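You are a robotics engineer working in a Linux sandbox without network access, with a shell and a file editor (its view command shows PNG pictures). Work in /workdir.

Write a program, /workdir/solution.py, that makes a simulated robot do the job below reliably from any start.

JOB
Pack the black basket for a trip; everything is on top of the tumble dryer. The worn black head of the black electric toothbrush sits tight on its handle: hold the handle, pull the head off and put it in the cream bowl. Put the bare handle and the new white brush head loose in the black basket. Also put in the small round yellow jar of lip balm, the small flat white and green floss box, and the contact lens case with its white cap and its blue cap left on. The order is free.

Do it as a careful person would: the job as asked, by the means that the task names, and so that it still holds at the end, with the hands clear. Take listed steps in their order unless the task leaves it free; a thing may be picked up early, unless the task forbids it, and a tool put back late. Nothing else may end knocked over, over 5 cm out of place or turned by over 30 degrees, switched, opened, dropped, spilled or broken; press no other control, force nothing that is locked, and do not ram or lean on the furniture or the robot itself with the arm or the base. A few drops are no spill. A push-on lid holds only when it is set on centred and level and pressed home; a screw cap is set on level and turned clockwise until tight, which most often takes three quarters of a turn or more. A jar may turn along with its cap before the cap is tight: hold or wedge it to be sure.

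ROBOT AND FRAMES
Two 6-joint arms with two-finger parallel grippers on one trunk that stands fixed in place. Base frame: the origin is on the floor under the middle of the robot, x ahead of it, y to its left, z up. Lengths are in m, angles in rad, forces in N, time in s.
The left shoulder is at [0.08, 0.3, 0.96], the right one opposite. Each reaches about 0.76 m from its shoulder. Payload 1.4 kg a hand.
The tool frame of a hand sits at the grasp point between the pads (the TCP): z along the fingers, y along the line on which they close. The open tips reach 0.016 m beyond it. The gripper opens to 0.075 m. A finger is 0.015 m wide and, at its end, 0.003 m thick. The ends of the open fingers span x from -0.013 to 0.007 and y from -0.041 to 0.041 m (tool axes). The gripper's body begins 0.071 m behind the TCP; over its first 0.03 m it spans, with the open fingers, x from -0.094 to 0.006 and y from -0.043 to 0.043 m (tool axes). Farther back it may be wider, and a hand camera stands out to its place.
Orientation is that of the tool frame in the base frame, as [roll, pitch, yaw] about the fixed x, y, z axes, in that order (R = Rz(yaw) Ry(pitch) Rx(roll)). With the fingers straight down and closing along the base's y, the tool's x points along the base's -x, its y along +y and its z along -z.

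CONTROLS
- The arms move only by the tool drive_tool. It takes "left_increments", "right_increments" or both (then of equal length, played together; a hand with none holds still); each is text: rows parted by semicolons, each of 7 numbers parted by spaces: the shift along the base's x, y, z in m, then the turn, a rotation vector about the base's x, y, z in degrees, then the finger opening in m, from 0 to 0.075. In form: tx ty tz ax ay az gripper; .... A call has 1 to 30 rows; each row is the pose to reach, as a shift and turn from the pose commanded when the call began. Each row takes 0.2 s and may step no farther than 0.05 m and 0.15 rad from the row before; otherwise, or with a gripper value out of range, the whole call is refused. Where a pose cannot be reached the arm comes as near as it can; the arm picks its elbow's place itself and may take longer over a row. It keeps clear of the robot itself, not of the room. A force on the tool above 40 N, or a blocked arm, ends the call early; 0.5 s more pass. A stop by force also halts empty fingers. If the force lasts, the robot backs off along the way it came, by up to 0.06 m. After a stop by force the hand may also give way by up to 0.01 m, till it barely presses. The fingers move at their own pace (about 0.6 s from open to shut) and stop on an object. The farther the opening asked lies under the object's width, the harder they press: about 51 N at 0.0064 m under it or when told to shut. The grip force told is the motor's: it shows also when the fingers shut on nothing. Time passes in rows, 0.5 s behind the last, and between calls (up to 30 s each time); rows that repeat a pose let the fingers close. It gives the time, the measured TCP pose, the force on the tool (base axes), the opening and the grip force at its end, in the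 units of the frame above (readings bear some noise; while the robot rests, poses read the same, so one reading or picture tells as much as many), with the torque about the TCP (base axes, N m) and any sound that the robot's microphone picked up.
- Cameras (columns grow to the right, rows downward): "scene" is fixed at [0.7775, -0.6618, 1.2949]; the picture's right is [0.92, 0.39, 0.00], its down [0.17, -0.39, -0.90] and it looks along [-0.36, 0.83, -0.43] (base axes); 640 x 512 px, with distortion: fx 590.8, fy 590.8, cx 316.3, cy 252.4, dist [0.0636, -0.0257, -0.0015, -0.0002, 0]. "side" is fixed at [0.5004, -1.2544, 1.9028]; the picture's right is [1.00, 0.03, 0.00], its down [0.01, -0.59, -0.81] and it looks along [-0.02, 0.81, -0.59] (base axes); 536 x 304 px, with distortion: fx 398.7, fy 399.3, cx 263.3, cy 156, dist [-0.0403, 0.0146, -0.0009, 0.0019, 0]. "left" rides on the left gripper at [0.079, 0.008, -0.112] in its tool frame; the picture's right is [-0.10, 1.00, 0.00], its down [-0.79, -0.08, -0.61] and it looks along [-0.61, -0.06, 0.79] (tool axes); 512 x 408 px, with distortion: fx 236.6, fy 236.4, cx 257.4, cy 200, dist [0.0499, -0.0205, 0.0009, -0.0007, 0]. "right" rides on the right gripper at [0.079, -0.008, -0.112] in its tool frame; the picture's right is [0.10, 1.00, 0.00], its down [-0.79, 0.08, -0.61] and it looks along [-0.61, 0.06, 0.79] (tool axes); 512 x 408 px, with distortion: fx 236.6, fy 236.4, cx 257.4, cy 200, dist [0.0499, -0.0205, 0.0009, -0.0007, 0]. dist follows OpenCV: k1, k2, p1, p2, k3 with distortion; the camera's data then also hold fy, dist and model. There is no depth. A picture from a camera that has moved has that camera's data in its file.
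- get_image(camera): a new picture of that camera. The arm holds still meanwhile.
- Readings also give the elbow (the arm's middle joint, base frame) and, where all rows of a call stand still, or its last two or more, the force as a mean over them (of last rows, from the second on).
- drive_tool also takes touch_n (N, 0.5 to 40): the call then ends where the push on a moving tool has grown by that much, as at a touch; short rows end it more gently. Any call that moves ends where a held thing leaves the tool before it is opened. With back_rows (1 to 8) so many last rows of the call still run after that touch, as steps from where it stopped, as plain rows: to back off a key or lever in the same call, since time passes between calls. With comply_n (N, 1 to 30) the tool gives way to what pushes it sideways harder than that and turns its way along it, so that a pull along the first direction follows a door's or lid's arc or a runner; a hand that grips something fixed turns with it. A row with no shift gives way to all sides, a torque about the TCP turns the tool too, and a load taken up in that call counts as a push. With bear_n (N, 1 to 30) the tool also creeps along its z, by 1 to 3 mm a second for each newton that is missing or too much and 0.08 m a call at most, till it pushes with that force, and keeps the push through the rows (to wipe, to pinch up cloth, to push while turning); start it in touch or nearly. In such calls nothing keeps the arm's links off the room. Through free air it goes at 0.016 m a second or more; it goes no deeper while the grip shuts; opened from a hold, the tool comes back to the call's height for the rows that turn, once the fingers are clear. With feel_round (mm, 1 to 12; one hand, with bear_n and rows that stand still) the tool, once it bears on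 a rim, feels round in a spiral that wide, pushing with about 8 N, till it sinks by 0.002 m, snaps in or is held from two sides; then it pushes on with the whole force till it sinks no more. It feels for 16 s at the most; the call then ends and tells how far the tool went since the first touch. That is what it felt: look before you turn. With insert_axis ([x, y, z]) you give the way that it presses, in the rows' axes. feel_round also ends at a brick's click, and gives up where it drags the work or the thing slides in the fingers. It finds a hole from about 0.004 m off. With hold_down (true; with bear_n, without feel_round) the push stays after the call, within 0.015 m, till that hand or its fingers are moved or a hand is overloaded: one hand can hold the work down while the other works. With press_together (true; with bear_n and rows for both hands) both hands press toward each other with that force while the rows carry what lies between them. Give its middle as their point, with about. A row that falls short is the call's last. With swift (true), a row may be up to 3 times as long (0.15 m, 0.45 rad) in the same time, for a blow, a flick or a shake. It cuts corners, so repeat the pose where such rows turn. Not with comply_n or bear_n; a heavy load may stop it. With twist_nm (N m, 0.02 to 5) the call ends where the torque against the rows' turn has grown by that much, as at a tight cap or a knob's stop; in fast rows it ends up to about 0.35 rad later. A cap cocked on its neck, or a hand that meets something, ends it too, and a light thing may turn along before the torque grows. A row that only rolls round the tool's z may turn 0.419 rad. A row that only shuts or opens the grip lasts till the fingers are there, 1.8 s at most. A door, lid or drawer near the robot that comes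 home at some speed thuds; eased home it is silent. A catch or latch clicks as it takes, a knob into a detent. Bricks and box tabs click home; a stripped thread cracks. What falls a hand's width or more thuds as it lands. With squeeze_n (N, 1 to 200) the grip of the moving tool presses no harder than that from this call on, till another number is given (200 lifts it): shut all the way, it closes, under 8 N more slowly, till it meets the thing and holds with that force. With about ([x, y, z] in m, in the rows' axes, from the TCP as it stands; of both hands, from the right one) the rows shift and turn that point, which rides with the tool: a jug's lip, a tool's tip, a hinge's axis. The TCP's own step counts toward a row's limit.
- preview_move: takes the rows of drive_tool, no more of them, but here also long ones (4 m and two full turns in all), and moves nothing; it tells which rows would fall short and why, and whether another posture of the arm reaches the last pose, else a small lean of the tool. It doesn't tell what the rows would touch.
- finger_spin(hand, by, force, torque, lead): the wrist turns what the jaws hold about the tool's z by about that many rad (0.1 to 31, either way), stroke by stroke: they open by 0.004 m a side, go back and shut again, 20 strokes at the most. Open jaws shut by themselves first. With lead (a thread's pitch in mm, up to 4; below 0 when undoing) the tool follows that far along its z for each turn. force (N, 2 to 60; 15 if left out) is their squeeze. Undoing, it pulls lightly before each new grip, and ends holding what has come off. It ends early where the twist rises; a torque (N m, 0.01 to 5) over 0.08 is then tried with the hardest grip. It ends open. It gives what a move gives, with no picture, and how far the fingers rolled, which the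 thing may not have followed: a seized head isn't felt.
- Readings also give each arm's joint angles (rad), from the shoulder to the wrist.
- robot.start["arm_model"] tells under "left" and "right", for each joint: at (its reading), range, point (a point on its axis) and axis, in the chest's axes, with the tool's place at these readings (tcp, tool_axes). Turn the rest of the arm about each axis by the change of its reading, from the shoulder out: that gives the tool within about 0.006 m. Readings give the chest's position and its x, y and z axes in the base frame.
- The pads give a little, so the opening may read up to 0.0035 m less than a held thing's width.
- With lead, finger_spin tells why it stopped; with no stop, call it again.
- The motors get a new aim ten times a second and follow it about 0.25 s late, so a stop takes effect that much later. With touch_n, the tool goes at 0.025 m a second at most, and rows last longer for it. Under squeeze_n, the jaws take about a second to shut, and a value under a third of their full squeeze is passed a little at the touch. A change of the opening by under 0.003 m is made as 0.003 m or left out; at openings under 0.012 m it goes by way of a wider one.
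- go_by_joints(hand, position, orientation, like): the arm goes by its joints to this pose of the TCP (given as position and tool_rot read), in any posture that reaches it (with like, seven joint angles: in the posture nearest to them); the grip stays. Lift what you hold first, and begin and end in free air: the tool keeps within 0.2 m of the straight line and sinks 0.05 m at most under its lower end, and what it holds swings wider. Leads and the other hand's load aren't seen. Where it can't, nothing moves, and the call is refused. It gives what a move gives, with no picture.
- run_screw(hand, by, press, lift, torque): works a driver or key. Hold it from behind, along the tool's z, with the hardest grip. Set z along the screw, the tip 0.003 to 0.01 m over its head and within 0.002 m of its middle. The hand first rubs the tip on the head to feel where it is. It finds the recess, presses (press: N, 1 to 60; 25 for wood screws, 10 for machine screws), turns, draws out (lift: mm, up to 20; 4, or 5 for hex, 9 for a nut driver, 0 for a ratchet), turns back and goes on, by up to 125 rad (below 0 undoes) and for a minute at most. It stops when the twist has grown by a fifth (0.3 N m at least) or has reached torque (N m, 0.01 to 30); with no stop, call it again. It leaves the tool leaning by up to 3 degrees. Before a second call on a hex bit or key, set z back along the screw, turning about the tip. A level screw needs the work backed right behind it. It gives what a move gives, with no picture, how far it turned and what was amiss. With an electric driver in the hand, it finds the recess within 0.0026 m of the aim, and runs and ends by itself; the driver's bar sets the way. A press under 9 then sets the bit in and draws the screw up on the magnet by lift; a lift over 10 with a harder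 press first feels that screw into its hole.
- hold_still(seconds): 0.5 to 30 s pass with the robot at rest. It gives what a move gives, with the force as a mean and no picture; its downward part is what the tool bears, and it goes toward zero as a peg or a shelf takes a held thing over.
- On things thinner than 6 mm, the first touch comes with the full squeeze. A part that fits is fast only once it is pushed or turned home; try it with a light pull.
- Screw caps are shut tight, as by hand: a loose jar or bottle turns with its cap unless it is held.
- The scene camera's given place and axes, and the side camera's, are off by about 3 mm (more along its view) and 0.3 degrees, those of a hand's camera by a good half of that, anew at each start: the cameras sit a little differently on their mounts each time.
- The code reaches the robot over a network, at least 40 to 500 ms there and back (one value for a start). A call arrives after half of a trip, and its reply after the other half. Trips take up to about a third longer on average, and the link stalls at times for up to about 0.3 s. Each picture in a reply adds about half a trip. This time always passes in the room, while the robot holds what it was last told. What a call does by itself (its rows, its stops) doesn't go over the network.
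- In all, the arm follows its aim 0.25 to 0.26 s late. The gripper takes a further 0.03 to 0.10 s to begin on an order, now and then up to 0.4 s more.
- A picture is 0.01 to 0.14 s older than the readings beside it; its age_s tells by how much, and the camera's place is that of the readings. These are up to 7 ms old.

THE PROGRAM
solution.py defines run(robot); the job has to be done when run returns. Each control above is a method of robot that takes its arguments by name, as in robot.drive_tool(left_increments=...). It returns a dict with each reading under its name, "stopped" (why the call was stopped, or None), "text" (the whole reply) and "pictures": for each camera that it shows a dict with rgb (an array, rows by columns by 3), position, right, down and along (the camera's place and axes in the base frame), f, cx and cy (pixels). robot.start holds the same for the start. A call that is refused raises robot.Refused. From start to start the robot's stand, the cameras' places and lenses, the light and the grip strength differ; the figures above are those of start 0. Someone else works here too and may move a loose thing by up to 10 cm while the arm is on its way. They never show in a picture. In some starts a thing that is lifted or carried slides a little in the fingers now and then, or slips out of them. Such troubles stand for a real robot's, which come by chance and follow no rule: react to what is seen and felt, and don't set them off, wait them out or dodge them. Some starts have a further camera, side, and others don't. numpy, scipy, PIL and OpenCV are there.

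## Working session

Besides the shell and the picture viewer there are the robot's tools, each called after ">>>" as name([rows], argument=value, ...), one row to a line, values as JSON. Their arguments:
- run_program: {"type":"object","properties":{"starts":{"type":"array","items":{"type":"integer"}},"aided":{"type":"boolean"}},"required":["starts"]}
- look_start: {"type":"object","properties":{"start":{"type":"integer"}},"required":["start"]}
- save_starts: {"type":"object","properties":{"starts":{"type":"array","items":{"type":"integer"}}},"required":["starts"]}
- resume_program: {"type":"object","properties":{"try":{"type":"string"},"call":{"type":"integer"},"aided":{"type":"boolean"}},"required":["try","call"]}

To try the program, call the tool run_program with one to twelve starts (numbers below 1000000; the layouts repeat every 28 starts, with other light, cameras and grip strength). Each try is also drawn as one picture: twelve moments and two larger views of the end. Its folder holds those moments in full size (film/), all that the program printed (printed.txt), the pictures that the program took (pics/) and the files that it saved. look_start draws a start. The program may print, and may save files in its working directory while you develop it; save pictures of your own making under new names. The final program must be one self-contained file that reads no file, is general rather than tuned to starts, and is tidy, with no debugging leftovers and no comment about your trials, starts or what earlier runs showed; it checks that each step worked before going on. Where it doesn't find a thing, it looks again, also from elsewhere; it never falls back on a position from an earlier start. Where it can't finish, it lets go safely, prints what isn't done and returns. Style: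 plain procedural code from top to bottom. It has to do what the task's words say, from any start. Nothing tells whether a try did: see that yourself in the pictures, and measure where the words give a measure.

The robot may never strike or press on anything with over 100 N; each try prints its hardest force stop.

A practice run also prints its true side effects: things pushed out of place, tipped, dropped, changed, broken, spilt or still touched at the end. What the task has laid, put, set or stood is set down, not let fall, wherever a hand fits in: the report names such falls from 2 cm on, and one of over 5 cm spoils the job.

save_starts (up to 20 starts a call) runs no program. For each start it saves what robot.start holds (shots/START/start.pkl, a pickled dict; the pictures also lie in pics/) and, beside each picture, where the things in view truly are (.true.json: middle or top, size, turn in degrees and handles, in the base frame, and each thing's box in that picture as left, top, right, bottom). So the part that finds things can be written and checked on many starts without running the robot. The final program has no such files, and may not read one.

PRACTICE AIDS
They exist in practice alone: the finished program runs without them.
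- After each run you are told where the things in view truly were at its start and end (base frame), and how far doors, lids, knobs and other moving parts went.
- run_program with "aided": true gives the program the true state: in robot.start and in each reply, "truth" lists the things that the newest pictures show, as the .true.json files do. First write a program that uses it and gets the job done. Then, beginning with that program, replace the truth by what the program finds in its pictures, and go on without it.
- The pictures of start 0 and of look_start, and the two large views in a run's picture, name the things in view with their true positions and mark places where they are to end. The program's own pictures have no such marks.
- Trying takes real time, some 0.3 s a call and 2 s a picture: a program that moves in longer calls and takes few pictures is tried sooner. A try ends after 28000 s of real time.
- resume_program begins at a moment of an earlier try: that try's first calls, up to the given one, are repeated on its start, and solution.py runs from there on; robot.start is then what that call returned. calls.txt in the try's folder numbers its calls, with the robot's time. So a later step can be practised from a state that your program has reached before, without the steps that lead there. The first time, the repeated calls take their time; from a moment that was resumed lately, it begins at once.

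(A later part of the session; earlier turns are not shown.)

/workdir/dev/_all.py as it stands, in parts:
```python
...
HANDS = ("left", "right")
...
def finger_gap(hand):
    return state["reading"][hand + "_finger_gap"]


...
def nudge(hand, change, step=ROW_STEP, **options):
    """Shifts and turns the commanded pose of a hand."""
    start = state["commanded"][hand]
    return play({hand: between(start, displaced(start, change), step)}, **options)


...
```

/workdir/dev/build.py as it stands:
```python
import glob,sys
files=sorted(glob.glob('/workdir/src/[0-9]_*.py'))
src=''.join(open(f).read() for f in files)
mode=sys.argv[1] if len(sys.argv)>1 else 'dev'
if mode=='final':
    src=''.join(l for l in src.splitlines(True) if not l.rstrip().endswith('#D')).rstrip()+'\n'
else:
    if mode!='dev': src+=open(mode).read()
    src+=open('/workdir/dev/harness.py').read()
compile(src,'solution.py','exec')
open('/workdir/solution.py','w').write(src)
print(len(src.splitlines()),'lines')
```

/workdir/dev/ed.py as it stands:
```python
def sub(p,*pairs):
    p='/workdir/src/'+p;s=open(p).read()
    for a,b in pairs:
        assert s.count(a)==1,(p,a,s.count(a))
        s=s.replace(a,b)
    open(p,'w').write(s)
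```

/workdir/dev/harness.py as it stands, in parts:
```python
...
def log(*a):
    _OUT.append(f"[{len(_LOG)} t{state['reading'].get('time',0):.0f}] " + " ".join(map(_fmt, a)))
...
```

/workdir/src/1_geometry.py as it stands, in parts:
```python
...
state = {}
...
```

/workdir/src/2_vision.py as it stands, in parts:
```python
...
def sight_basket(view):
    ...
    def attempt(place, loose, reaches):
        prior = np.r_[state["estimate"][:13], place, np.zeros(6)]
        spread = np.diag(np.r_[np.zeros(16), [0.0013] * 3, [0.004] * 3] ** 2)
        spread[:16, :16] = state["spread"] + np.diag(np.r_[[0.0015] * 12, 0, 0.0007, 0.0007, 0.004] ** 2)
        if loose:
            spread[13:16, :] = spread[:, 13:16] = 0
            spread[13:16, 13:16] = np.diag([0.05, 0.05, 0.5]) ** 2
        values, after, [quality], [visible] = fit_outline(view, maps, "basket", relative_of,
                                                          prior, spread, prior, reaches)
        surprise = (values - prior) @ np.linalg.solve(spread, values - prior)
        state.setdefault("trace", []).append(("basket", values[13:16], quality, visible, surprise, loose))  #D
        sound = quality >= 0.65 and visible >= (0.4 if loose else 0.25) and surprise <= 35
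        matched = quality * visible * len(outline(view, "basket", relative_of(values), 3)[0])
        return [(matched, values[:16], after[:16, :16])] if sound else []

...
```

```bash
cd /workdir/dev && python - <<'E'
from ed import sub
sub('2_vision.py',
("""        if loose:
            spread[13:16, :]""","""        if loose:
            prior[15] -= np.pi * np.round((prior[15] - state["estimate"][15]) / np.pi)
            spread[13:16, :]"""),
("""sound = quality >= 0.65 and visible >= (0.4 if loose else 0.25) and surprise <= 35""",
 """sound = quality >= (0.87 if loose else 0.65) and visible >= (0.4 if loose else 0.25) and surprise <= 35"""))
E
python t32.py; cat ../src/1_geometry.py
```

```text
get_image
208 tool [ 0.448 -0.076  0.867] False [0.848 0.475 0.089 0.014]
     [0.476 0.089 0.014] q0.26 v0.36 s0.1 False
     [0.475 0.089 0.014] q0.25 v0.36 s0.2 False
     [ 0.533  0.109 -0.348] q1.00 v0.28 s0.2 True
     [ 0.547  0.104 -0.348] q1.00 v0.27 s0.2 True
     [ 0.547  0.104 -0.349] q1.00 v0.28 s0.3 True
     [ 0.496  0.123 -0.348] q0.86 v0.34 s0.3 True
     [ 0.546  0.105 -0.347] q0.99 v0.28 s1.2 True
     [0.52  0.159 1.223] q0.69 v0.35 s0.6 True
210 tool [0.451 0.078 1.01 ] True [ 0.848  0.528  0.111 -0.353]
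     [0.476 0.089 0.013] q0.05 v0.38 s0.2 False
     [0.476 0.09  0.014] q0.05 v0.40 s0.9 False
     [ 0.534  0.109 -0.348] q0.70 v0.72 s0.5 True
     [ 0.528  0.111 -0.353] q1.00 v0.68 s0.7 True
     [ 0.528  0.111 -0.353] q1.00 v0.68 s0.4 True
     [ 0.528  0.11  -0.353] q1.00 v0.68 s0.6 True
     [ 0.528  0.11  -0.354] q1.00 v0.68 s0.7 True
     [ 0.61   0.089 -0.239] q0.48 v0.48 s0.2 True
213 tool [0.41  0.029 1.002] True [ 0.848  0.529  0.109 -0.355]
     [ 0.529  0.109 -0.355] q1.00 v0.44 s1.0 False
215 tool [0.566 0.112 1.014] True [ 0.847  0.53   0.11  -0.357]
     [ 0.53   0.11  -0.357] q0.96 v0.26 s3.3 False
226 tool [0.57  0.106 1.003] True [ 0.848  0.529  0.11  -0.364]
     [ 0.529  0.11  -0.364] q0.72 v0.27 s16.9 False
234 tool [0.572 0.111 1.003] True [ 0.848  0.529  0.109 -0.369]
     [ 0.529  0.109 -0.369] q0.85 v0.26 s6.1 False
"""Pack the black basket and put the toothbrush's worn head in the cream bowl.

Things are found by fitting their outlines to the hand cameras' pictures. The
basket's outline also tells how far each arm's joints lie from their readings.
Poses are 4 x 4 matrices in the base frame; lengths are in m, angles in rad.
"""
import cv2
import numpy as np
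from scipy.spatial import cKDTree
from scipy.spatial.transform import Rotation

HANDS = ("left", "right")
DEG = np.pi / 180
JOINTS = [0, 1, 3, 4, 5, 6]
APPLIANCE_HEIGHT = 0.85
WORK_X = (0.28, 0.82)
WORK_Y = (-0.42, 0.50)
FULL_OPEN = 0.075
ROW_STEP = 0.025
LONG_STEP = 0.045
ROW_TURN = 0.12
FAR = 0.03
BERTH = 0.028
WALL = 0.003
FLOOR = 0.003
BLOCKED = 0.02
PULL = 0.16
CRAMPED = -0.09
HOPELESS = -0.3

# Where each thing goes, and the x and y aimed at in that vessel.
GOALS = {"floss": ("basket", -0.04, 0), "lip balm": ("basket", 0.058, 0.015), "lens case": ("basket", 0.01, 0),
         "new head": ("basket", -0.02, 0.022), "worn head": ("bowl", 0, 0), "handle": ("basket", 0, -0.012)}
COLOURED = ("floss", "lip balm", "lens case")

state = {}


# ---------------------------------------------------------------- geometry

def shift(x=0.0, y=0.0, z=0.0):
    x, y, z = np.broadcast_arrays(x, y, z)
    pose = np.tile(np.eye(4), x.shape + (1, 1))
    pose[..., :3, 3] = np.stack([x, y, z], -1)
    return pose


def turn(axis, angle):
    angle = np.asarray(angle, float)
    i, j = {"x": (1, 2), "y": (2, 0), "z": (0, 1)}[axis]
    pose = np.tile(np.eye(4), angle.shape + (1, 1))
    pose[..., i, i] = pose[..., j, j] = np.cos(angle)
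    pose[..., j, i] = np.sin(angle)
    pose[..., i, j] = -np.sin(angle)
    return pose


def twist(values):
    """The pose for a shift and a rotation vector."""
    values = np.asarray(values, float)
    pose = shift(values[..., 0], values[..., 1], values[..., 2])
    spins = Rotation.from_rotvec(values[..., 3:6].reshape(-1, 3).copy())
    pose[..., :3, :3] = spins.as_matrix().reshape(values.shape[:-1] + (3, 3))
    return pose


def difference(start, end):
    """Shift and rotation vector, in base axes, from one pose to another."""
    spin = Rotation.from_matrix(end[:3, :3] @ start[:3, :3].T).as_rotvec()
    return np.r_[end[:3, 3] - start[:3, 3], spin]


def displaced(pose, values):
    """The pose shifted, and turned about its own origin, in base axes."""
    result = twist(values) @ pose
    result[..., :3, 3] = pose[..., :3, 3] + np.asarray(values)[..., :3]
    return result


def inv(pose):
    return np.linalg.inv(pose)


def moved(pose, points):
    return points @ np.swapaxes(pose[..., :3, :3], -1, -2) + pose[..., None, :3, 3]


def heading(pose):
    return np.arctan2(pose[..., 1, 0], pose[..., 0, 0])


def pointing(yaw, pitch, roll=0.0):
    """Fingers down, leaning ahead by pitch, rolled sideways, then turned by yaw."""
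    return turn("z", yaw) @ turn("x", roll) @ turn("y", np.pi - np.asarray(pitch))


def combinations(*ranges):
    return [axis.ravel() for axis in np.meshgrid(*ranges, indexing="ij")]


def span(low, high, step):
    return np.arange(low, high + step / 2, step)


# ---------------------------------------------------------------- the things

def slab(half_length, half_width, corner, z, x=0.0):
    """Points round a level rectangle with rounded corners."""
    points = []
    for quarter, (sx, sy) in enumerate([(1, 1), (-1, 1), (-1, -1), (1, -1)]):
        for angle in (quarter + np.linspace(0, 1, 7)) * np.pi / 2:
            points.append([x + sx * (half_length - corner) + corner * np.cos(angle),
                           sy * (half_width - corner) + corner * np.sin(angle), z])
    return np.array(points)


def upright(profile, x=0.0):
    """Points of a round upright body, from pairs of height and radius."""
    return np.concatenate([slab(radius, radius, radius, z, x) for z, radius in profile])


def lying(profile, z, x=0.0):
    """Points of a round body that lies along x, from pairs of place and radius."""
    return upright(profile)[:, [2, 0, 1]] + [x, 0, z]


def patch(start, end, half_width, z):
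    """A grid of points on a level rectangle."""
    return np.transpose(combinations(np.linspace(start, end, 8), np.linspace(-half_width, half_width, 9), [z]))


def in_layers(lower, upper, count):
    return np.concatenate([lower + share * (upper - lower) for share in np.linspace(0, 1, count)])


HANDLE_AXIS = 0.015
HEAD_AXIS = 0.006
HEAD_ON_HANDLE = -0.116
HANDLE = [(-0.075, 0.0056), (-0.0706, 0.0118), (-0.045, 0.0137), (-0.01, 0.0135), (0.02, 0.0131),
          (0.0724, 0.012), (0.0754, 0.009)]
STEM = [(-0.029, 0.0031), (-0.005, 0.0041), (0.018, 0.005), (0.041, 0.006)]
TIP = [(-0.040, 0.002), (-0.038, 0.0047), (-0.034, 0.006), (-0.030, 0.0047), (-0.028, 0.002)]

# parts: convex bodies with their colours; anchor: a point in the part that the colour mark
# picks out; size: half length, half width, corner radius, height, taper; period: the turn
# after which the thing looks the same; grips: place along x, the hand's yaw and its
# leeway in degrees, the width between the fingers and the best pitch in degrees; ends: grips
# by which a long thing can be drawn away from a wall; signs: patches that have to show a mark
# on a least share of their points; least: the least share of each colour's outline on edges;
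# lookalikes: things that show the same mark, so that they have to be found and masked first;
# halo: how many grid steps the anchor may lie from the mark; fallen: other ways in which it may
# lie after a fall, and narrowest: its least width then; covered: its first part is under the others;
# sag: how far the soft joints let the hand sink when it carries the thing.
THINGS = {
    "basket": dict(
        parts=[("black", in_layers(slab(0.0847, 0.040, 0.003, 0), slab(0.0943, 0.049, 0.005, 0.09), 2))],
        halo=4, mark="jet", anchor=(0, 0, 0.045), size=(0.0945, 0.0495, 0.006, 0.09, 0.0095), period=180),
    "bowl": dict(
        parts=[("cream", upright([(0, 0.0315), (0.022, 0.0416), (0.046, 0.047)]))],
        signs=[("cream", patch(-0.025, 0.025, 0.025, 0.046), 0.5)], least=[0.8],
        mark="cream", anchor=(0, 0, 0.03), size=(0.048, 0.048, 0.048, 0.046, 0.014), period=0),
    "mug": dict(
        parts=[("teal", upright([(0, 0.0302), (0.096, 0.0338)]))],
        mark="teal", anchor=(0, 0, 0.05), size=(0.036, 0.036, 0.036, 0.097, 0), period=0),
    "lip balm": dict(
        parts=[("yellow", upright([(0.001, 0.0175), (0.026, 0.0175)]))],
        mark="yellow", anchor=(0, 0, 0.014), size=(0.018, 0.018, 0.018, 0.026, 0), period=0,
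        grips=[(0.0, 0, 180, 0.036, 25)], narrowest=0.026, fallen=["lying jar"], sag=0.01),
    "lying jar": dict(
        parts=[("yellow", lying([(-0.0125, 0.0175), (0.0125, 0.0175)], 0.018))],
        mark="yellow", anchor=(0, 0, 0.018), size=(0.013, 0.018, 0.002, 0.036, 0), period=180),
    "lens case": dict(
        parts=[("blue", upright([(0.005, 0.015), (0.016, 0.015)], 0.016)),
               ("white", upright([(0.011, 0.015), (0.016, 0.015)], -0.016))],
        least=[0.65, 0.5], mark="blue", anchor=(0.016, 0, 0.014), size=(0.031, 0.015, 0.015, 0.016, 0), period=360,
        grips=[(0.0, 0, 0, 0.028, 20), (0.0, 180, 0, 0.028, 20)], fallen=["upturned case"]),
    "upturned case": dict(
        parts=[("blue", upright([(0.001, 0.015), (0.011, 0.015)], 0.016)),
               ("white", in_layers(slab(0.028, 0.009, 0.001, 0.014), slab(0.028, 0.009, 0.001, 0.016), 2))]
        + [("white", upright([(0.011, 0.012), (0.016, 0.012)], x)) for x in (-0.016, 0.016)],
        least=[0.7, 0.65], covered=True, halo=3,
        mark="blue", anchor=(0.016, 0, 0), size=(0.031, 0.015, 0.015, 0.016, 0), period=360),
    "floss": dict(
        parts=[("green", np.concatenate([slab(0.004, 0.0205, 0.002, 0.0145, 0.0195),
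                                         slab(0.002, 0.021, 0.002, 0.003, 0.023)])),
               ("white", slab(0.0195, 0.0195, 0.004, 0.015, -0.004))],
        signs=[("print", patch(0.003, 0.010, 0.012, 0.016), 0.0)], least=[0.65, 0.0],
        mark="green", anchor=(0.021, 0, 0.014), size=(0.025, 0.021, 0.004, 0.016, 0), period=360,
        grips=[(-0.005, 0, 0, 0.042, 20), (0.0, 180, 0, 0.042, 20),
               (0.0, 90, 0, 0.05, 20), (0.0, -90, 0, 0.05, 20)]),
    "new head": dict(
        parts=[("white", lying([(place, radius - 0.001) for place, radius in STEM], HEAD_AXIS + 0.001, -0.005))],
        signs=[("mint", patch(-0.041, -0.027, 0.012, HEAD_AXIS), 0.06),
               ("pale", patch(-0.03, 0.025, 0.011, HEAD_AXIS), 0.8)],
        least=[0.72], lookalikes=("floss", "toothbrush", "worn head"), halo=2,
        mark="mint", anchor=(-0.034, 0, HEAD_AXIS), size=(0.041, 0.008, 0.006, 0.013, 0), period=360,
        grips=[(0.008, 0, 0, 0.0095, 20), (0.008, 180, 0, 0.0095, 20)]),
    "worn head": dict(
        parts=[("black", lying(STEM, HEAD_AXIS)), ("black", lying(TIP, HEAD_AXIS))],
        signs=[("mint", patch(-0.044, -0.024, 0.018, HEAD_AXIS), 0.02),
               ("light", patch(0.05, 0.062, 0.003, HEAD_AXIS), 0.3)], halo=2,
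        mark="mint", anchor=(-0.034, 0, HEAD_AXIS), size=(0.041, 0.008, 0.006, 0.013, 0), period=360,
        grips=[(0.008, 0, 0, 0.0095, 20), (0.008, 180, 0, 0.0095, 20)]),
    "handle": dict(
        parts=[("black", lying(HANDLE, HANDLE_AXIS))],
        signs=[("jet", patch(-0.055, 0.055, 0.007, HANDLE_AXIS), 0.15)]
        + [("light", patch(side * 0.095, side * 0.115, 0.009, HANDLE_AXIS), 0.6) for side in (-1, 1)],
        mark="black", anchor=(0, 0, HANDLE_AXIS), size=(0.076, 0.014, 0.006, 0.028, 0), period=360,
        grips=[(0.005, 180, 0, 0.027, 20), (-0.005, 0, 0, 0.027, 20)], sag=0.018,
        ends=[(along, way, 0, 0.026, 20) for along in (-0.06, 0.062) for way in (0, 180)]),
    "handle end on": dict(parts=[("black", lying(HANDLE[:-2] + [(0.075, 0.013)], HANDLE_AXIS))]),
    "toothbrush": dict(
        parts=[("black", lying(HANDLE, HANDLE_AXIS)),
               ("dark", lying(STEM, HANDLE_AXIS, HEAD_ON_HANDLE)),
               ("dark", lying(TIP, HANDLE_AXIS, HEAD_ON_HANDLE))],
        signs=[("jet", patch(-0.055, 0.055, 0.007, HANDLE_AXIS), 0.15)],
        mark="black", anchor=(-0.04, 0, HANDLE_AXIS), size=(0.117, 0.014, 0.006, 0.028, 0), middle=-0.041,
        period=360, grips=[(-0.045, 0, 0, 0.027, 32), (0.014, 180, 0, 0.027, 32)], sag=0.006,
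        ends=[(along, way, 0, width, 20) for along, width in ((-0.135, 0.007), (-0.11, 0.01), (0.062, 0.025))
              for way in (0, 180)]),
}
# For the pull, the left hand has the toothbrush's head and the right hand its handle.
PULL_GRIPS = {"left": (-0.106, 0, 0, 0.01, 33), "right": (0.005, 180, 0, 0.027, 28)}


# ---------------------------------------------------------------- the arms

def forward(hand, angles):
    """The tool's pose at these joint angles."""
    model = state["arms"][hand]
    pose = state["chest"]
    for joint, angle in zip(JOINTS, np.moveaxis(angles, -1, 0)):
        axis, point = np.array(model["axis"][joint]), np.array(model["point"][joint])
        spin = np.multiply.outer(angle - model["at"][joint], np.r_[0, 0, 0, axis / np.linalg.norm(axis)])
        pose = pose @ twist(spin + np.r_[point, 0, 0, 0]) @ shift(*-point)
    tool = shift(*model["tcp"])
    tool[:3, :3] = Rotation.from_matrix(np.transpose(model["tool_axes"])).as_matrix()
    return pose @ tool


def posture(hand, poses):
    """Heading, shoulder, elbow and wrist angles of the linkage, and its stretch (1 is straight)."""
    model = state["arms"][hand]
    point, axis = np.array(model["point"]), np.array(model["axis"])
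    upper, fore = np.linalg.norm(point[3] - point[1]), np.linalg.norm(point[4] - point[3])
    crossing = point[6] + axis[6] * ((point[5] - point[6]) @ axis[6])
    local = inv(state["chest"]) @ poses
    wrist = moved(local, (np.array(model["tool_axes"]) @ (crossing - model["tcp"]))[None])[..., 0, :]
    yaw = np.arctan2(wrist[..., 1] - point[0, 1], wrist[..., 0] - point[0, 0])
    axes = turn("z", -yaw) @ local
    lean = np.arctan2(axes[..., 0, 2], -axes[..., 2, 2])
    side = np.arcsin(np.clip(axes[..., 1, 2], -1, 1))
    rest = turn("x", -side) @ turn("y", lean) @ axes
    roll = np.arctan2(-rest[..., 0, 1], rest[..., 1, 1])
    link = np.linalg.norm(crossing - point[4])
    out = (np.linalg.norm(wrist[..., :2] - point[0, :2], axis=-1)
           - np.linalg.norm(point[1, :2] - point[0, :2]) - link * np.sin(lean))
    up = wrist[..., 2] - point[1, 2] + link * np.cos(lean)
    reach = np.hypot(out, up)
    elbow = np.arccos(np.clip((reach ** 2 - upper ** 2 - fore ** 2) / (2 * upper * fore), -1, 1))
    shoulder = np.arctan2(out, up) - np.arctan2(fore * np.sin(elbow), upper + fore * np.cos(elbow))
    angles = np.stack([yaw, shoulder, elbow, np.pi - lean - shoulder - elbow, side, roll], -1)
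    return angles, reach / (upper + fore)


def inverse(hand, poses):
    """Joint angles for tool poses, and how much room the arm has left there (below 0: none)."""
    model = state["arms"][hand]
    axis, limits = np.array(model["axis"]), np.array(model["range"])[JOINTS]
    home = np.array(model["at"])[JOINTS]
    signs = np.sign([axis[0, 2], axis[1, 1], axis[3, 1], axis[4, 1], axis[5, 0], axis[6, 2]])
    linkage, stretch = posture(hand, poses)
    angles = home + signs * (linkage - posture(hand, forward(hand, home))[0])
    read = angles - joint_errors(hand)
    room = np.minimum(read - limits[:, 0], limits[:, 1] - read).min(-1) - 0.06
    return angles, np.minimum(room, (0.982 - stretch) * 5)


def arm_slice(hand):
    return slice(0, 6) if hand == "left" else slice(6, 12)


def joint_errors(hand):
    return state["estimate"][arm_slice(hand)]


def read_pose(hand):
    pose = shift(*state["reading"][hand + "_position"])
    pose[:3, :3] = Rotation.from_euler("xyz", state["reading"][hand + "_tool_rot"]).as_matrix()
    return pose


def read_angles(hand):
    return np.array(state["reading"][hand + "_joint angles"])[JOINTS]


def correction(hand, angles, errors):
    """Takes a pose that rides on the hand from where it is read to where it is."""
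    return forward(hand, angles + errors) @ inv(forward(hand, angles))


def tool_pose(hand):
    return correction(hand, read_angles(hand), joint_errors(hand)) @ read_pose(hand)


def finger_gap(hand):
    return state["reading"][hand + "_finger_gap"]


def top():
    """Height of the dryer's top."""
    return state["estimate"][12]


def on_top(x, y, yaw):
    return shift(x, y, top()) @ turn("z", yaw)


def begin(robot):
    """Sets up what is known at the start.

    The estimate holds six joint errors for each arm, the top's height and the basket's x, y and yaw.
    """
    start = robot.start
    chest = shift(*start["chest position"])
    chest[:3, :3] = np.transpose(start["chest axes"])
    state.clear()
    state.update(robot=robot, reading=start, arms=start["arm_model"], chest=chest,
                 estimate=np.r_[np.zeros(12), APPLIANCE_HEIGHT, 0, 0, 0],
                 spread=np.diag(np.r_[np.zeros(12), 0.004, 1, 1, 1] ** 2),
                 places={}, held={}, packed={}, commanded={}, gaps={}, widths={}, lost={},
                 resting=["mug", "bowl", "lip balm", "floss", "lens case", "toothbrush", "new head"])
    for hand in HANDS:
        angles = read_angles(hand)
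        tool = forward(hand, angles)
        lever = np.transpose([difference(tool, forward(hand, angles + 1e-4 * unit))[:3] / 1e-4
                              for unit in np.eye(6)])
        certainty = np.eye(6) / (3.5 * DEG) ** 2 + lever.T @ lever / 0.004 ** 2
        state["spread"][arm_slice(hand), arm_slice(hand)] = inv(certainty)
        state["commanded"][hand] = read_pose(hand)
        state["gaps"][hand] = FULL_OPEN
```

```bash
cd /workdir && cat src/4_plans.py; cat dev/harness.py
```

```text
# ---------------------------------------------------------------- planning

def middle_of(name):
    return np.array([THINGS[name].get("middle", 0), 0, THINGS[name]["size"][3] / 2])


def finger_tips(gap):
    return np.array(combinations([-0.008, 0.007], [-gap / 2, gap / 2], [0.016])).T


def open_for(width):
    return min(width + 0.026, FULL_OPEN)


def release_gap(hand):
    return max(finger_gap(hand) + 0.008, 0.018)


def grasp_on(name, option, yaw, pitch, roll, aside=0.0):
    """Tool poses, in a resting thing's frame, that have the finger tips on the top at both sides of it."""
    axes = turn("z", option[1] * DEG + yaw) @ shift(0, aside) @ pointing(0.0, pitch, roll)
    height = -(axes[..., 2, :3] @ finger_tips(open_for(option[3])).T).min(-1)
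    middle = middle_of(name)[2]
    return shift(option[0], 0, middle) @ axes @ shift(0, 0, (height - middle) / axes[..., 2, 2])


def hover_over(grasp):
    return grasp @ shift(0, 0, -0.055)


def grasp_merit(hand, grasps, width, things):
    """How well grasps, and the ways to them, suit the arm and keep clear of other things."""
    poses = np.array([grasps, grasps @ shift(0, 0, -0.028), hover_over(grasps)])
    room = inverse(hand, poses[::2])[1].min(0)
    free = np.zeros(len(grasps))
    usable = room > min(-0.05, np.median(room))
    free[usable] = clearance(poses[:, usable], hand_points(open_for(width)), things).min(0)
    return -(0.1 * shortfall(room, 0.15) + shortfall(room, 0.1) + shortfall(free, 0.02) + 8 * shortfall(free, 0.004))


def grips_for(hand, name):
    """The grips that let this hand go on with the thing."""
    grips = THINGS[name]["grips"]
    if name == "toothbrush":
        return [option for option in grips if option[1] == PULL_GRIPS[hand][1]]
    vessel = state["places"][GOALS[name][0]]
    over = shift(*vessel[:2, 3], top() + 0.05) @ pointing(bearing(hand, vessel), 40 * DEG)
    return grips if inverse(hand, over)[1] > 0 else []


def plan_grasp(hand, name, option):
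    """The merit and the tool's pose, in the thing's frame, of the best grasp with one of its grips."""
    _, _, leeway, width, best_pitch = option

    def merit(yaw, pitch, roll, aside):
        grasps = state["places"][name] @ grasp_on(name, option, yaw, pitch, roll, aside)
        return (grasp_merit(hand, grasps, width, obstacles(name)) - 0.3 * width
                - 0.05 * (pitch - best_pitch * DEG) ** 2 - 0.06 * np.abs(roll) - 2 * np.abs(aside))

    values, value = best_of(merit, [-leeway * DEG, -30 * DEG, -15 * DEG, -0.008],
                            [leeway * DEG, 40 * DEG, 15 * DEG, 0.008], 90, 7)
    return value, grasp_on(name, option, *values)


def best_grasp(name, options):
    """Of pairs of a hand and a grip, the best one's merit, grasp, width and hand."""
    plans = [(*plan_grasp(hand, name, option), option[3], hand) for hand, option in options]
    return max(plans, key=lambda plan: plan[0], default=(-np.inf, None, None, None))


def way_into(hand, vessel, poses, lean, back):
    """The poses from over a vessel's rim down to these; the hand leans out more, and stands back, at the top."""
    rim = top() + THINGS[vessel]["size"][3]
    points = np.concatenate([finger_tips(finger_gap(hand)), load_points(hand)])
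    rise = shortfall(lowest(leaned_out(hand, poses, lean), points) + top(), rim + 0.018)
    way = bearing(hand, poses)
    return np.array([shift(-share * back * np.cos(way), -share * back * np.sin(way), share * rise)
                     @ leaned_out(hand, poses, share * lean) for share in (1, 0.7, 0.45, 0.2, 0)])


def contents(vessel):
    return {name: pose for name, pose in state["packed"].items() if GOALS[name][0] == vessel}


def settled(name, pose):
    """Where a thing let go at this pose in its vessel comes to lie: on the floor or on what is there."""
    x, y, _ = moved(pose, middle_of(name)[None])[0]
    poses = shift(x, y, span(FLOOR, 0.05, 0.002)) @ turn("z", heading(pose))
    free = clearance(poses, np.concatenate([thing_points(name), [middle_of(name)]]), contents(GOALS[name][0]))
    return poses[np.argmax(free > -0.004)]


def plan_placing(hand, vessel):
    """The poses, in the vessel's frame, of the way that sets the hand's load down best in it."""
    name, pose_in_hand = state["held"][hand]
    place = state["places"][vessel]
    length, width, _, _, taper = THINGS[vessel]["size"]
    load, fingers = load_points(hand), hand_points(release_gap(hand))
    centre = moved(pose_in_hand, middle_of(name)[None])[0]
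    packed = {other: place @ pose for other, pose in contents(vessel).items()}
    aim = np.array(GOALS[name][1:])
    # A brush head is too long for the bowl's floor, so it goes in one end first; the light bowl needs more room.
    bed, margin, slope = (0.025, 0.014, 0.25) if vessel == "bowl" else (FLOOR, 0.008, 0)

    def ways(x, y, height, yaw, pitch, roll, lean, back):
        axes = pointing(bearing(hand, place) + yaw, pitch, roll) @ shift(*-centre)
        poses = shift(*(place @ shift(x, y, 0))[..., :3, 3].T) @ axes
        poses = shift(0, 0, FLOOR + height - lowest(poses, load)) @ poses
        return way_into(hand, vessel, poses, lean, back)

    def merit(*values):
        poses = ways(*values)
        room = inverse(hand, poses[::2])[1].min(0)
        rest = poses[-1] @ pose_in_hand
        fall = moved(poses[-1], centre[None])[:, 0, 2] - top() - bed - middle_of(name)[2]
        tilt = np.arccos(np.clip(rest[:, 2, 2], -1, 1)) if name in COLOURED else np.abs(np.arcsin(rest[:, 2, 0]))
        cost = (fall + 2 * shortfall(0.014, fall)
                + 0.02 * tilt + 0.3 * shortfall(0.45, tilt) + 0.15 * shortfall(tilt, slope)
                + 0.04 * shortfall(room, 0.15) + shortfall(room, 0.03)
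                + 0.4 * np.linalg.norm(np.transpose(values[:2]) - aim, axis=1)
                + 0.03 * shortfall(1.15, np.abs(values[3])) + 0.005 * values[6]
                + 8 * shortfall(distance_to(vessel, place, moved(poses[-1], load), "inside").min(1), 0.002)
                + 8 * shortfall(clearance(poses[-1], fingers[::6], {vessel: place}, "hollow"), 0.002))
        hopeful = cost < np.percentile(cost, 40)
        poses = poses[:, hopeful]
        free = np.minimum(clearance(poses, fingers, obstacles(), "hollow"),
                          clearance(poses, load, obstacles(), "hollow") + 0.003).min(0)
        free = np.minimum(free, lowest(poses[-1], fingers) - FLOOR + 0.008)
        loose = clearance(poses[-2:], np.concatenate([load, fingers]), packed).min(0)
        cost[hopeful] += (3 * shortfall(free, margin) + 8 * shortfall(free, 0.004)
                          + shortfall(loose, 0.004) + 4 * shortfall(loose, 0))
        return np.where(hopeful, -cost, -1 - cost)

    reach = np.array([length, width]) - taper - WALL - THINGS[name]["size"][1]
    low = np.r_[-reach, 0.002, np.array([-115, -10, -35, 0]) * DEG, 0]
    high = np.r_[reach, 0.036, np.array([115, 45, 35, 25]) * DEG, 0.035]
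    values = best_of(merit, low, high, 750, 10)[0]
    log("plan", name, hand, values[:3], (values[3:7] / DEG).round(), values[7])  #D
    return inv(place) @ ways(*values[:, None])[:, 0]


def room_to_roll(name, places, things):
    """The merit of places on the top: a thing there has room at both its sides and is far from the edges."""
    lane = np.array([places @ shift(0, aside) for aside in (-0.07, -0.035, 0, 0.035, 0.07)])
    cramp = shortfall(clearance(lane, thing_points(name), things), FAR)
    return -2 * cramp[2] - cramp.mean(0) - shortfall(over_top(moved(lane, thing_points(name))), 0.015).max(-1).mean(0)


def plan_rest(hand):
    """A free place on the top where the hand can lay its load down, without lifting it over something."""
    name, pose = state["held"][hand]
    now = tool_pose(hand) @ pose

    def merit(x, y, spin):
        places = on_top(x, y, heading(now) + spin)
        halfway = on_top((x + now[0, 3]) / 2, (y + now[1, 3]) / 2, heading(now) + spin / 2)
        return (grasp_merit(hand, places @ inv(pose), finger_gap(hand), obstacles())
                + room_to_roll(name, places, obstacles())
                - shortfall(clearance(halfway, thing_points(name), obstacles()), 0.01)
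                - 0.15 * np.hypot(x - now[0, 3], y - now[1, 3]) - 0.002 * np.abs(spin))

    near, far = state["known top"]
    x, y, spin = best_of(merit, np.r_[near, -np.pi], np.r_[far, np.pi])[0]
    return on_top(x, y, heading(now) + spin)


def rolled(angle):
    """Turns the toothbrush's frame about its long axis."""
    return shift(0, 0, HANDLE_AXIS) @ turn("x", angle) @ shift(0, 0, -HANDLE_AXIS)


def plan_handover(giver):
    """Where to hold the toothbrush up, and the other hand's grasp in its frame, a third of a turn round it."""
    taker = other_hand(giver)
    along, way, _, _, pitch = grips_for(taker, "toothbrush")[0]
    from_above = shift(along, 0, HANDLE_AXIS) @ pointing(way * DEG, pitch * DEG)
    grasps = {giver: inv(state["held"][giver][1]), taker: rolled((way / 90 - 1) * 115 * DEG) @ from_above}

    def place(x, y, height, yaw, roll):
        return shift(0, 0, height) @ on_top(x, y, yaw) @ rolled(roll)

    def merit(*values):
        places = place(*values)
        cost = 0.2 * values[2] + 0.3 * shortfall(drop_margin("toothbrush", places[:, :3, 3]), 0.04)
        bodies = [(places, thing_points("toothbrush"))]
        for hand, grasp in grasps.items():
            poses = np.array([places @ grasp, places @ hover_over(grasp)])
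            room = inverse(hand, poses)[1].min(0)
            cost += 0.1 * shortfall(room, 0.25) + shortfall(room, 0.05)
            bodies += [(pose, hand_points(FULL_OPEN)) for pose in poses]
        hopeful = cost < np.percentile(cost, 25)
        for poses, points in bodies:
            sunk = shift(0, 0, -0.015) @ poses[hopeful]
            cost[hopeful] += 3 * shortfall(np.minimum(clearance(sunk, points, obstacles()), lowest(sunk, points)), FAR)
        return np.where(hopeful, -cost, -1 - cost)

    near, far = state["known top"]
    values = best_of(merit, np.r_[near, 0.05, np.array([-150, -130]) * DEG],
                     np.r_[far, 0.22, np.array([0, 130]) * DEG], 900, 10)[0]
    log("handover plan", values[:3], (values[3:] / DEG).round())  #D
    return place(*values), grasps[taker]


def plan_pull(carrier):
    """Where to lay the toothbrush, each hand's grasp in its frame and each hand's signed share of the pull."""
    things = obstacles()
    near, far = state["known top"]
    bodies = {"left": moved(shift(HEAD_ON_HANDLE), thing_points("worn head")), "right": thing_points("handle")}

    def plan(x, y, yaw, share, left_pitch, right_pitch, roll):
        grasps = {"left": grasp_on("toothbrush", PULL_GRIPS["left"], 0.0, left_pitch, 0.0),
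                  "right": grasp_on("toothbrush", PULL_GRIPS["right"], 0.0, right_pitch, roll)}
        return on_top(x, y, yaw), grasps, {"left": -share, "right": 1 - share}

    def merit(*values):
        places, grasps, shares = plan(*values)
        free = clearance(places, thing_points("toothbrush"), things)
        cost = (shortfall(free, 0.025) + 8 * shortfall(free, 0.01) + 0.06 * np.abs(values[6])
                + 0.5 * shortfall(over_top(places[:, :3, 3]), 0.04)
                + 0.5 * shortfall(0.3, np.linalg.norm(places[:, :2, 3] - things["bowl"][:2, 3], axis=1)))
        strokes = {hand: np.array([places @ shift(part * PULL * shares[hand], 0, 0.015) for part in (0, 0.3, 0.6, 1)])
                   for hand in HANDS}
        for hand, pitch in zip(HANDS, values[4:6]):
            inside = over_top(moved(strokes[hand], bodies[hand]).mean(-2))
            cost += (0.05 * (pitch - PULL_GRIPS[hand][4] * DEG) ** 2 + 0.5 * shortfall(inside, 0.01).mean(0)
                     + 0.2 * shortfall(inverse(hand, strokes[hand] @ grasps[hand])[1].min(0), 0.15))
        hopeful = cost < np.percentile(cost, 25)
        for hand in HANDS:
            grasp, stroke, width = grasps[hand][hopeful], strokes[hand][:, hopeful], PULL_GRIPS[hand][3]
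            free = np.minimum(clearance(stroke @ grasp, hand_points(width), things),
                              clearance(stroke, bodies[hand], things)).min(0)
            cost[hopeful] += (shortfall(free, 0.025) + 8 * shortfall(free, 0.018)
                              - grasp_merit(hand, places[hopeful] @ grasp, width + 0.015, things))
        spacing = apart(inv(grasps["left"][hopeful]) @ grasps["right"][hopeful], hand_points(0.04), hand_points(0.03))
        cost[hopeful] += (shortfall(spacing, 0.03) + 8 * shortfall(spacing, 0.015)
                          - grasp_merit(carrier, places[hopeful] @ inv(state["held"][carrier][1]), 0.027, things))
        return np.where(hopeful, -cost, -1 - cost)

    values = best_of(merit, np.r_[near - 0.01, -0.75 * np.pi, 0, np.array([15, 10, -10]) * DEG],
                     np.r_[far, 0, 1, np.array([40, 40, 10]) * DEG], 1500, 10)[0]
    log("pull plan", values[:2], (values[[2, 4, 5, 6]] / DEG).round(), values[3])  #D
    return plan(*values)




# ---- development harness
import pickle as _pk, time as _tm, traceback as _tb
_LOG = []
_OUT = []
def _fmt(v):
    if isinstance(v, (float, np.floating)): return f"{v:.4g}" if abs(v) > 1 else f"{v:.4f}"
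    if isinstance(v, np.ndarray):
        if v.shape == (4, 4):
            R = v[:3, :3]
            return f"<{v[0,3]:.3f},{v[1,3]:.3f},{v[2,3]:.3f}|{np.degrees(np.arctan2(-R[0,1],R[1,1])):.0f},{np.degrees(np.arctan2(-R[2,0],-R[2,2])):.0f},{np.degrees(np.arcsin(R[2,1])):.0f}>" if R[2,2] < 0.3 else f"({v[0,3]:.3f},{v[1,3]:.3f},{v[2,3]:.3f}|{np.degrees(heading(v)):.0f},t{np.degrees(np.arccos(min(R[2,2],1))):.0f})"
        return np.array2string(v.round(4), separator=',', suppress_small=True, max_line_width=300).replace(' ', '')
    return str(v)
def log(*a):
    _OUT.append(f"[{len(_LOG)} t{state['reading'].get('time',0):.0f}] " + " ".join(map(_fmt, a)))
class _Wrap:
    def __init__(s, r): s.r = r; s.start = r.start; s.Refused = r.Refused; s.truth = r.start.get('truth')
    def __getattr__(s, n):
        f = getattr(s.r, n)
        def g(**k):
            o = f(**k)
            snap = {key: _pk.loads(_pk.dumps(state[key])) for key in state if key not in ('robot', 'trace', 'views')}
            _LOG.append((n, k, o, snap))
            if o.get('stopped'): log('STOP', o['stopped'][11:75])
            if 'heard' in o['text']: log('HEARD', [l for l in o['text'].splitlines() if 'heard' in l][0])
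            if 'out of reach' in o['text'] or 'fell short' in o['text']: log('SHORT', [l for l in o['text'].splitlines() if 'out of reach' in l or 'fell short' in l][0][:120])
            if 'truth' in o: s.truth = o['truth']
            return o
        return g
def truth(name):
    return next((t for t in state['robot'].truth or [] if t['name'] == name and 'centre' in t), None)
_run = run
def run(robot):
    t0 = _tm.process_time()
    try:
        _run(_Wrap(robot))
    except Exception:
        print(_tb.format_exc()[-900:]); _OUT.append(_tb.format_exc())
    _OUT.append(f"cpu {_tm.process_time()-t0:.0f}")
    open('log.txt', 'w').write("\n".join(_OUT) + "\n")
    _pk.dump((robot.start, _LOG), open('log.pkl', 'wb'))
_NAMES = {'basket': ('black brush basket', 0), 'bowl': ('lather bowl', 0), 'mug': ('tooth mug', 0), 'lip balm': ('lip balm jar', 0), 'floss': ('sealed floss box', 90), 'toothbrush': ('electric toothbrush', 90), 'handle': ('electric toothbrush', 90), 'new head': ('new brush head', 180), 'worn head': ('worn brush head', 90), 'lens case': ('contact lens case', 0)}
def errors(view):
    o = ''
    for n in view['seen']:
        t = truth(_NAMES[n][0]); P = state['places'][n]
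        o += f" |{n[:5]}"
        if t: o += f" {(P[0,3]-t['centre'][0])*1e3:.0f},{(P[1,3]-t['centre'][1])*1e3:.0f}" + (f",{(np.degrees(heading(P))-t['yaw']-_NAMES[n][1]+180)%360-180:.0f}" if THINGS[n]['period'] else '')
    for h, (n, g) in state['held'].items():
        t = truth(_NAMES[n][0]); P = tool_pose(h) @ g @ shift(0, 0, middle_of(n)[2])
        if t: o += f" ||held {n[:5]} {(P[0,3]-t['centre'][0])*1e3:.0f},{(P[1,3]-t['centre'][1])*1e3:.0f},{(P[2,3]-t['centre'][2])*1e3:.0f} y{(np.degrees(heading(P))-t['yaw']-_NAMES[n][1]+180)%360-180:.0f} t{np.degrees(np.arccos(min(P[2,2],1))):.0f}/{t['tilt']} foot{t['foot_top_z'][0]}"
    return o

def peek(hand):
    state['robot'].get_image(camera=hand)
    log('peek', hand, errors(dict(seen=[n for n in state['places'] if n in ('basket', 'bowl')])))
```

```bash
cd /workdir && ls runs | tail -25; ls dev; cat runs/038_start108/calls.txt | sed -n 1,400p | cut -c1-150 | tail -90
```

```text
037_start70
037_start73
038_start104
038_start105
038_start106
038_start107
038_start108
038_start109
038_start110
038_start111
038_start112
038_start113
038_start114
038_start115
039_start106
039_start108
040_start108
041_start108
042_start108
043_start108
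044_start108
045_start106
046_start106
047_start106
048_start106
D.pkl
D2.pkl
_all.py
bl.py
bowlcrop.py
build.py
calls.py
data.py
drops.py
drops2.py
drops3.py
drops4.py
ed.py
ev.sh
expA.py
expB.py
ext_held.py
fin.py
fin2.py
final_v10.py
final_v9.py
fit.py
fitall.py
geo.py
harness.py
held.pkl
kin.py
lib.py
m0.png
m18.png
m27.png
m9.png
mont.py
only_brush.py
pics.py
pp.py
sag.py
shape.py
shape2.py
src_air_version
src_table_version
src_v10
src_v4
src_v5
src_v6
src_v7
src_v8
src_v9
t1.py
t10.py
t11.py
t12.py
t13.py
t14.py
t15.py
t16.py
t17.py
t18.py
t19.py
t2.py
t20.py
t21.py
t22.py
t23.py
t24.py
t25.py
t26.py
t27.py
t28.py
t29.py
t3.py
t30.py
t31.py
t32.py
t33.py
t34.py
t35.py
t36.py
t37.py
t4.py
t5.py
t6.py
t7.py
t8.py
t9.py
tab.py
th.py
th2.py
th3.py
th4.py
tr.py
v.png
v1.png
v1.py
v2.png
v2.py
112 188.3 s drive_tool
113 189.6 s drive_tool
114 193.3 s drive_tool
115 198.8 s drive_tool
116 203.8 s drive_tool
117 205.1 s drive_tool
118 206.2 s drive_tool
119 207.2 s drive_tool
120 208.5 s drive_tool
121 209.8 s drive_tool
122 211.5 s drive_tool
123 214.5 s drive_tool
124 224.2 s drive_tool
125 226.7 s drive_tool
126 227.8 s drive_tool
127 228.8 s drive_tool
128 229.9 s drive_tool
129 230.8 s drive_tool
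130 232.1 s drive_tool
131 233.0 s drive_tool
132 234.1 s drive_tool
133 235.1 s drive_tool
134 236.0 s drive_tool
135 237.3 s drive_tool
136 241.9 s drive_tool
137 242.1 s get_image
138 243.8 s drive_tool
139 244.9 s drive_tool
140 246.0 s drive_tool
141 246.9 s drive_tool
142 248.3 s drive_tool
143 249.4 s drive_tool
144 250.9 s drive_tool
145 252.4 s drive_tool
146 254.0 s drive_tool
147 255.8 s drive_tool
148 257.9 s drive_tool
149 259.3 s drive_tool
150 261.0 s drive_tool
151 262.7 s drive_tool
152 264.4 s drive_tool
153 270.1 s drive_tool
154 271.2 s drive_tool
155 272.9 s drive_tool
156 273.2 s get_image
157 278.2 s drive_tool
158 278.4 s get_image
159 281.2 s drive_tool
160 281.4 s get_image
161 284.4 s drive_tool
162 284.6 s get_image
163 287.9 s drive_tool
164 288.1 s get_image
165 291.4 s drive_tool
166 291.7 s get_image
167 295.2 s drive_tool
168 295.4 s get_image
169 299.5 s drive_tool
170 299.7 s get_image
171 303.2 s drive_tool
172 303.4 s get_image
173 307.4 s drive_tool
174 309.6 s drive_tool
175 309.8 s get_image
176 312.9 s drive_tool
177 313.1 s get_image
178 316.7 s drive_tool
179 316.9 s get_image
180 320.4 s drive_tool
181 320.6 s get_image
182 324.4 s drive_tool
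183 324.6 s get_image
184 328.5 s drive_tool
185 328.7 s get_image
186 332.3 s drive_tool
187 332.5 s get_image
188 335.2 s drive_tool
189 335.4 s get_image
190 338.3 s drive_tool
191 338.5 s get_image
192 341.9 s drive_tool
193 342.2 s get_image
194 345.8 s drive_tool
195 348.5 s drive_tool
196 348.7 s get_image
197 351.9 s drive_tool
198 352.1 s get_image
199 355.9 s drive_tool
200 356.1 s get_image
201 359.5 s drive_tool
```

```bash
cd /workdir && cut -c1-260 dev/expA.py | sed 's/SNAP=.*/SNAP=.../'; for r in 040 041 042 043 044; do echo == $r; cat runs/${r}_start108/printed.txt | cut -c1-200 | head -20; done; grep -n "pull" runs/039_start108/log.txt | cut -c1-200
```

```text
def look(hand):
    view = make_view(hand, state["robot"].get_image(camera=hand)["pictures"][hand])
    ok = sight_basket(view)
    log("look", hand, ok, state["estimate"][12:])
    return view
def tb():
    t = truth("black brush basket")
    return np.array([*t["centre"], t["yaw"]]) if t else None
def run(robot):
    begin(robot)
    h = "left"
    look(h)
    for p in [shift(.40, .25, 1.02) @ pointing(-30*DEG, 20*DEG), shift(.44, .22, 1.0) @ pointing(-55*DEG, 25*DEG), shift(.36, .14, 1.02) @ pointing(-10*DEG, 15*DEG)]:
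        travel(h, p); look(h)
    B = state["places"]["basket"]
    for gap in (0.075, 0.06, 0.045):
        set_gap(h, gap)
        B = state["places"]["basket"]
        up = B @ shift(-0.035, 0, 0.125) @ pointing(0, 20*DEG)
        follow(h, [up]); settle(h, up); look(h)
        B = state["places"]["basket"]
        up = B @ shift(-0.01, 0, 0.09) @ pointing(0, 15*DEG)
        follow(h, [up]); settle(h, up)
        for i in range(10):
            z0 = tool_pose(h)[2, 3]
            miss = difference(tool_pose(h), up); miss[2] = -0.007
            r = nudge(h, miss)
            log("GAP", gap, inv(B) @ tool_pose(h), z0 - tool_pose(h)[2, 3], state["reading"][h + "_contact_force"], finger_gap(h))
            if difference(state["commanded"][h], read_pose(h))[2] > 0.016: break
        robot.get_image(camera=h); log(tb())
        follow(h, [up])
    set_gap(h, 0.012)
    up = B @ shift(-0.035, 0, 0.125) @ pointing(0, 20*DEG)
    follow(h, [up])
    up = B @ shift(-0.04, -0.02, 0.115) @ pointing(-70*DEG, 5*DEG)
    travel(h, up); look(h)
    B = state["places"]["basket"]
    up = B @ shift(-0.04, -0.03, 0.10) @ pointing(-90*DEG, 0*DEG)
    follow(h, [up]); settle(h, up)
    for z in (0.08, 0.07, 0.06, 0.05, 0.04, 0.03):
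        p = B @ shift(-0.04, -0.03, z) @ pointing(-90*DEG, 0*DEG)
        follow(h, [p], 0.01); settle(h, p, 1); robot.get_image(camera=h)
        log("PLATE", inv(B) @ tool_pose(h), inverse(h, p)[1], state["reading"][h + "_contact_force"], tb())
    follow(h, [up])
== 040
time: 254.0
left_position: [0.4188, 0.2214, 0.8781]
left_tool_rot: [3.117, 0.459, 1.242]
left_contact_force: [-1.3, -5.5, -0.6]
left_ft_torque: [0.29, -0.12, 0.16]
left_finger_gap: 0.0094
left_finger_force: 50.5
left_joint angles: [0.122, 0.447, 0.0, 1.676, 1.093, 1.115, -1.789]
left_elbow: [0.1929, 0.2842, 1.1981]
right_position: [0.3933, 0.0963, 0.8793]
right_tool_rot: [-2.909, 0.677, -1.627]
right_contact_force: [4.9, 11.2, -2.6]
right_ft_torque: [-0.41, 0.19, -0.31]
right_finger_gap: 0.0269
right_finger_force: 50.9
right_joint angles: [0.85, 0.559, 0.0, 1.632, 0.264, 1.374, -0.513]
right_elbow: [0.1659, -0.1798, 1.184]
left joints allow a turn about the tool's z of: [0.175, -4.014]
right joints allow a turn about the tool's z of: [2.618, -1.396]
chest position: [-0.0, -0.0001, 0.9599]
== 041
time: 257.9
left_position: [0.4323, 0.2462, 0.8696]
left_tool_rot: [3.086, 0.363, 1.249]
left_contact_force: [2.0, 0.9, 2.0]
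left_ft_torque: [-0.23, -0.01, 0.01]
left_finger_gap: 0.0094
left_finger_force: 50.5
left_joint angles: [0.093, 0.449, 0.0, 1.7, 1.021, 1.206, -1.794]
left_elbow: [0.1939, 0.2882, 1.1981]
right_position: [0.4168, 0.1276, 0.8808]
right_tool_rot: [-2.871, 0.651, -1.632]
right_contact_force: [-5.4, -7.9, 0.7]
right_ft_torque: [0.09, -0.07, 0.0]
right_finger_gap: 0.0
right_finger_force: 36.3
right_joint angles: [0.873, 0.705, 0.0, 1.382, 0.368, 1.438, -0.497]
right_elbow: [0.1829, -0.1538, 1.161]
left joints allow a turn about the tool's z of: [0.175, -4.014]
right joints allow a turn about the tool's z of: [2.618, -1.571]
chest position: [-0.0, -0.0001, 0.9599]
== 042
['left_position: [0.4303, 0.2465, 0.8681]', 'left_finger_gap: 0.0367', 'right_position: [0.4131, 0.128, 0.8789]', 'right_finger_gap: 0.0', 'chest position: [-0.0, -0.0001, 0.9599]']
Traceback (most recent call last):
  File "solution.py", line 8, in run
    print(o["time"], t["name"], t.get("centre"), t.get("yaw"), t.get("tilt"))
          ~^^^^^^^^
KeyError: 'time'
== 043
['left_position: [0.4303, 0.2465, 0.8681]', 'left_finger_gap: 0.0367', 'right_position: [0.4131, 0.128, 0.8789]', 'right_finger_gap: 0.0', 'chest position: [-0.0, -0.0001, 0.9599]']
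0 electric toothbrush [0.396, 0.144, 0.864] 166.0 90
0 worn brush head [0.421, 0.258, 0.862] 166.0 90
0 toothbrush power button [0.391, 0.176, 0.855] None None
1 electric toothbrush [0.396, 0.144, 0.864] 166.0 90
1 worn brush head [0.421, 0.258, 0.862] 166.0 90
1 toothbrush power button [0.391, 0.176, 0.855] None None
2 electric toothbrush [0.396, 0.144, 0.864] 166.0 90
2 worn brush head [0.421, 0.258, 0.862] 166.0 90
2 toothbrush power button [0.391, 0.176, 0.855] None None
3 electric toothbrush [0.396, 0.144, 0.864] 166.0 90
3 worn brush head [0.421, 0.258, 0.862] 166.0 90
3 toothbrush power button [0.391, 0.176, 0.855] None None
4 electric toothbrush [0.396, 0.144, 0.864] 166.0 90
4 worn brush head [0.421, 0.258, 0.862] 166.0 90
4 toothbrush power button [0.391, 0.176, 0.855] None None
== 044
['left_position: [0.4342, 0.2642, 0.9156]', 'left_finger_gap: 0.0367', 'right_position: [0.4105, 0.1276, 0.8749]', 'right_finger_gap: 0.0749', 'chest position: [-0.0, -0.0001, 0.9599]']
0 electric toothbrush [0.357, 0.156, 0.864] 156.0 90
0 worn brush head [0.403, 0.263, 0.863] 155.0 90
0 toothbrush power button [0.358, 0.189, 0.857] None None
1 electric toothbrush [0.357, 0.156, 0.864] 156.0 90
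1 worn brush head [0.403, 0.263, 0.863] 155.0 90
1 toothbrush power button [0.358, 0.189, 0.857] None None
2 electric toothbrush [0.357, 0.156, 0.864] 156.0 90
2 worn brush head [0.403, 0.263, 0.863] 155.0 90
2 toothbrush power button [0.358, 0.189, 0.857] None None
3 electric toothbrush [0.357, 0.156, 0.864] 156.0 90
3 worn brush head [0.403, 0.263, 0.863] 155.0 90
3 toothbrush power button [0.358, 0.189, 0.857] None None
4 electric toothbrush [0.357, 0.156, 0.864] 156.0 90
4 worn brush head [0.403, 0.263, 0.863] 155.0 90
4 toothbrush power button [0.358, 0.189, 0.857] None None
72:[120 t208] pull plan [0.4114,0.149] [-106.,19.,40.,-4.] 0.0109
82:[141 t244] pull [0.009,-0.002,0.,-0.008,-0.026,-0.008] [0.013,-0.001,0.003,0.006,0.012,-0.006] 0.0097 0.0273 False
83:[142 t245] pull [0.018,-0.003,0.001,-0.016,-0.061,-0.01] [0.024,-0.002,0.007,0.018,0.045,0.006] 0.0097 0.0269 False
84:[143 t247] pull [0.028,-0.004,0.002,-0.018,-0.103,-0.011] [0.036,-0.002,0.012,0.03,0.076,0.016] 0.0097 0.0269 False
85:[144 t248] pull [0.039,-0.004,0.004,-0.021,-0.138,-0.014] [0.047,-0.003,0.016,0.038,0.107,0.024] 0.0097 0.0269 False
86:[145 t250] pull [0.051,-0.004,0.006,-0.022,-0.189,-0.016] [0.061,-0.003,0.019,0.045,0.128,0.031] 0.0094 0.0269 False
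88:[146 t252] pull [0.006,-0.006,0.001,-0.025,-0.025,0.011] [0.114,0.001,0.007,0.017,0.023,0.005] 0.0097 0.0269 True
```

```bash
cd /workdir && cat dev/only_brush.py; cat > dev/expC.py <<'E'

_pull=pull
_play=play
_cnt={'n':0,'armed':False,'done':0}
def play(rows, **o):
    r=_play(rows, **o)
    if _cnt['armed']:
        _cnt['n']+=1
        if _cnt['n']==4:
            _cnt['armed']=False
            h=HANDS[int(state['robot'].start['pictures']['scene']['f']*1000)%2]
            log("FORCED SLIP",h)
            state['gaps'][h]=finger_gap(h)+0.008; _play({h:[state['commanded'][h]]*2})
            nudge(h, np.r_[0,0,0.03,0,0,0])
            state['gaps'][h]=0; _play({h:[state['commanded'][h]]*5})
    return r
def pull(shares):
    if not _cnt['done']: _cnt.update(armed=True,n=0,done=1)
    r=_pull(shares)
    _cnt['armed']=False
    return r
_pack=pack
def pack(name):
    if name in ("handle","worn head"): _pack(name)
def check_packed(): pass
E
python dev/build.py dev/expC.py
```

```text
_survey = survey
_pack = pack
_FIRST = ("floss", "lip balm", "lens case", "new head")
def survey():
    state["resting"] = ["mug", "bowl", "toothbrush"]
    for hand in HANDS:
        set_gap(hand, FULL_OPEN)
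    ok = _survey()
    b = state["places"]["basket"][:2, 3]
    state["known top"] = b + [-0.13, -0.222], b + [0.26, 0.288]
    return ok
def pack(name):
    if name in _FIRST:
        state["packed"][name] = shift(*GOALS[name][1:], FLOOR)
    else:
        _pack(name)
def check_packed():
    pass
1811 lines
```

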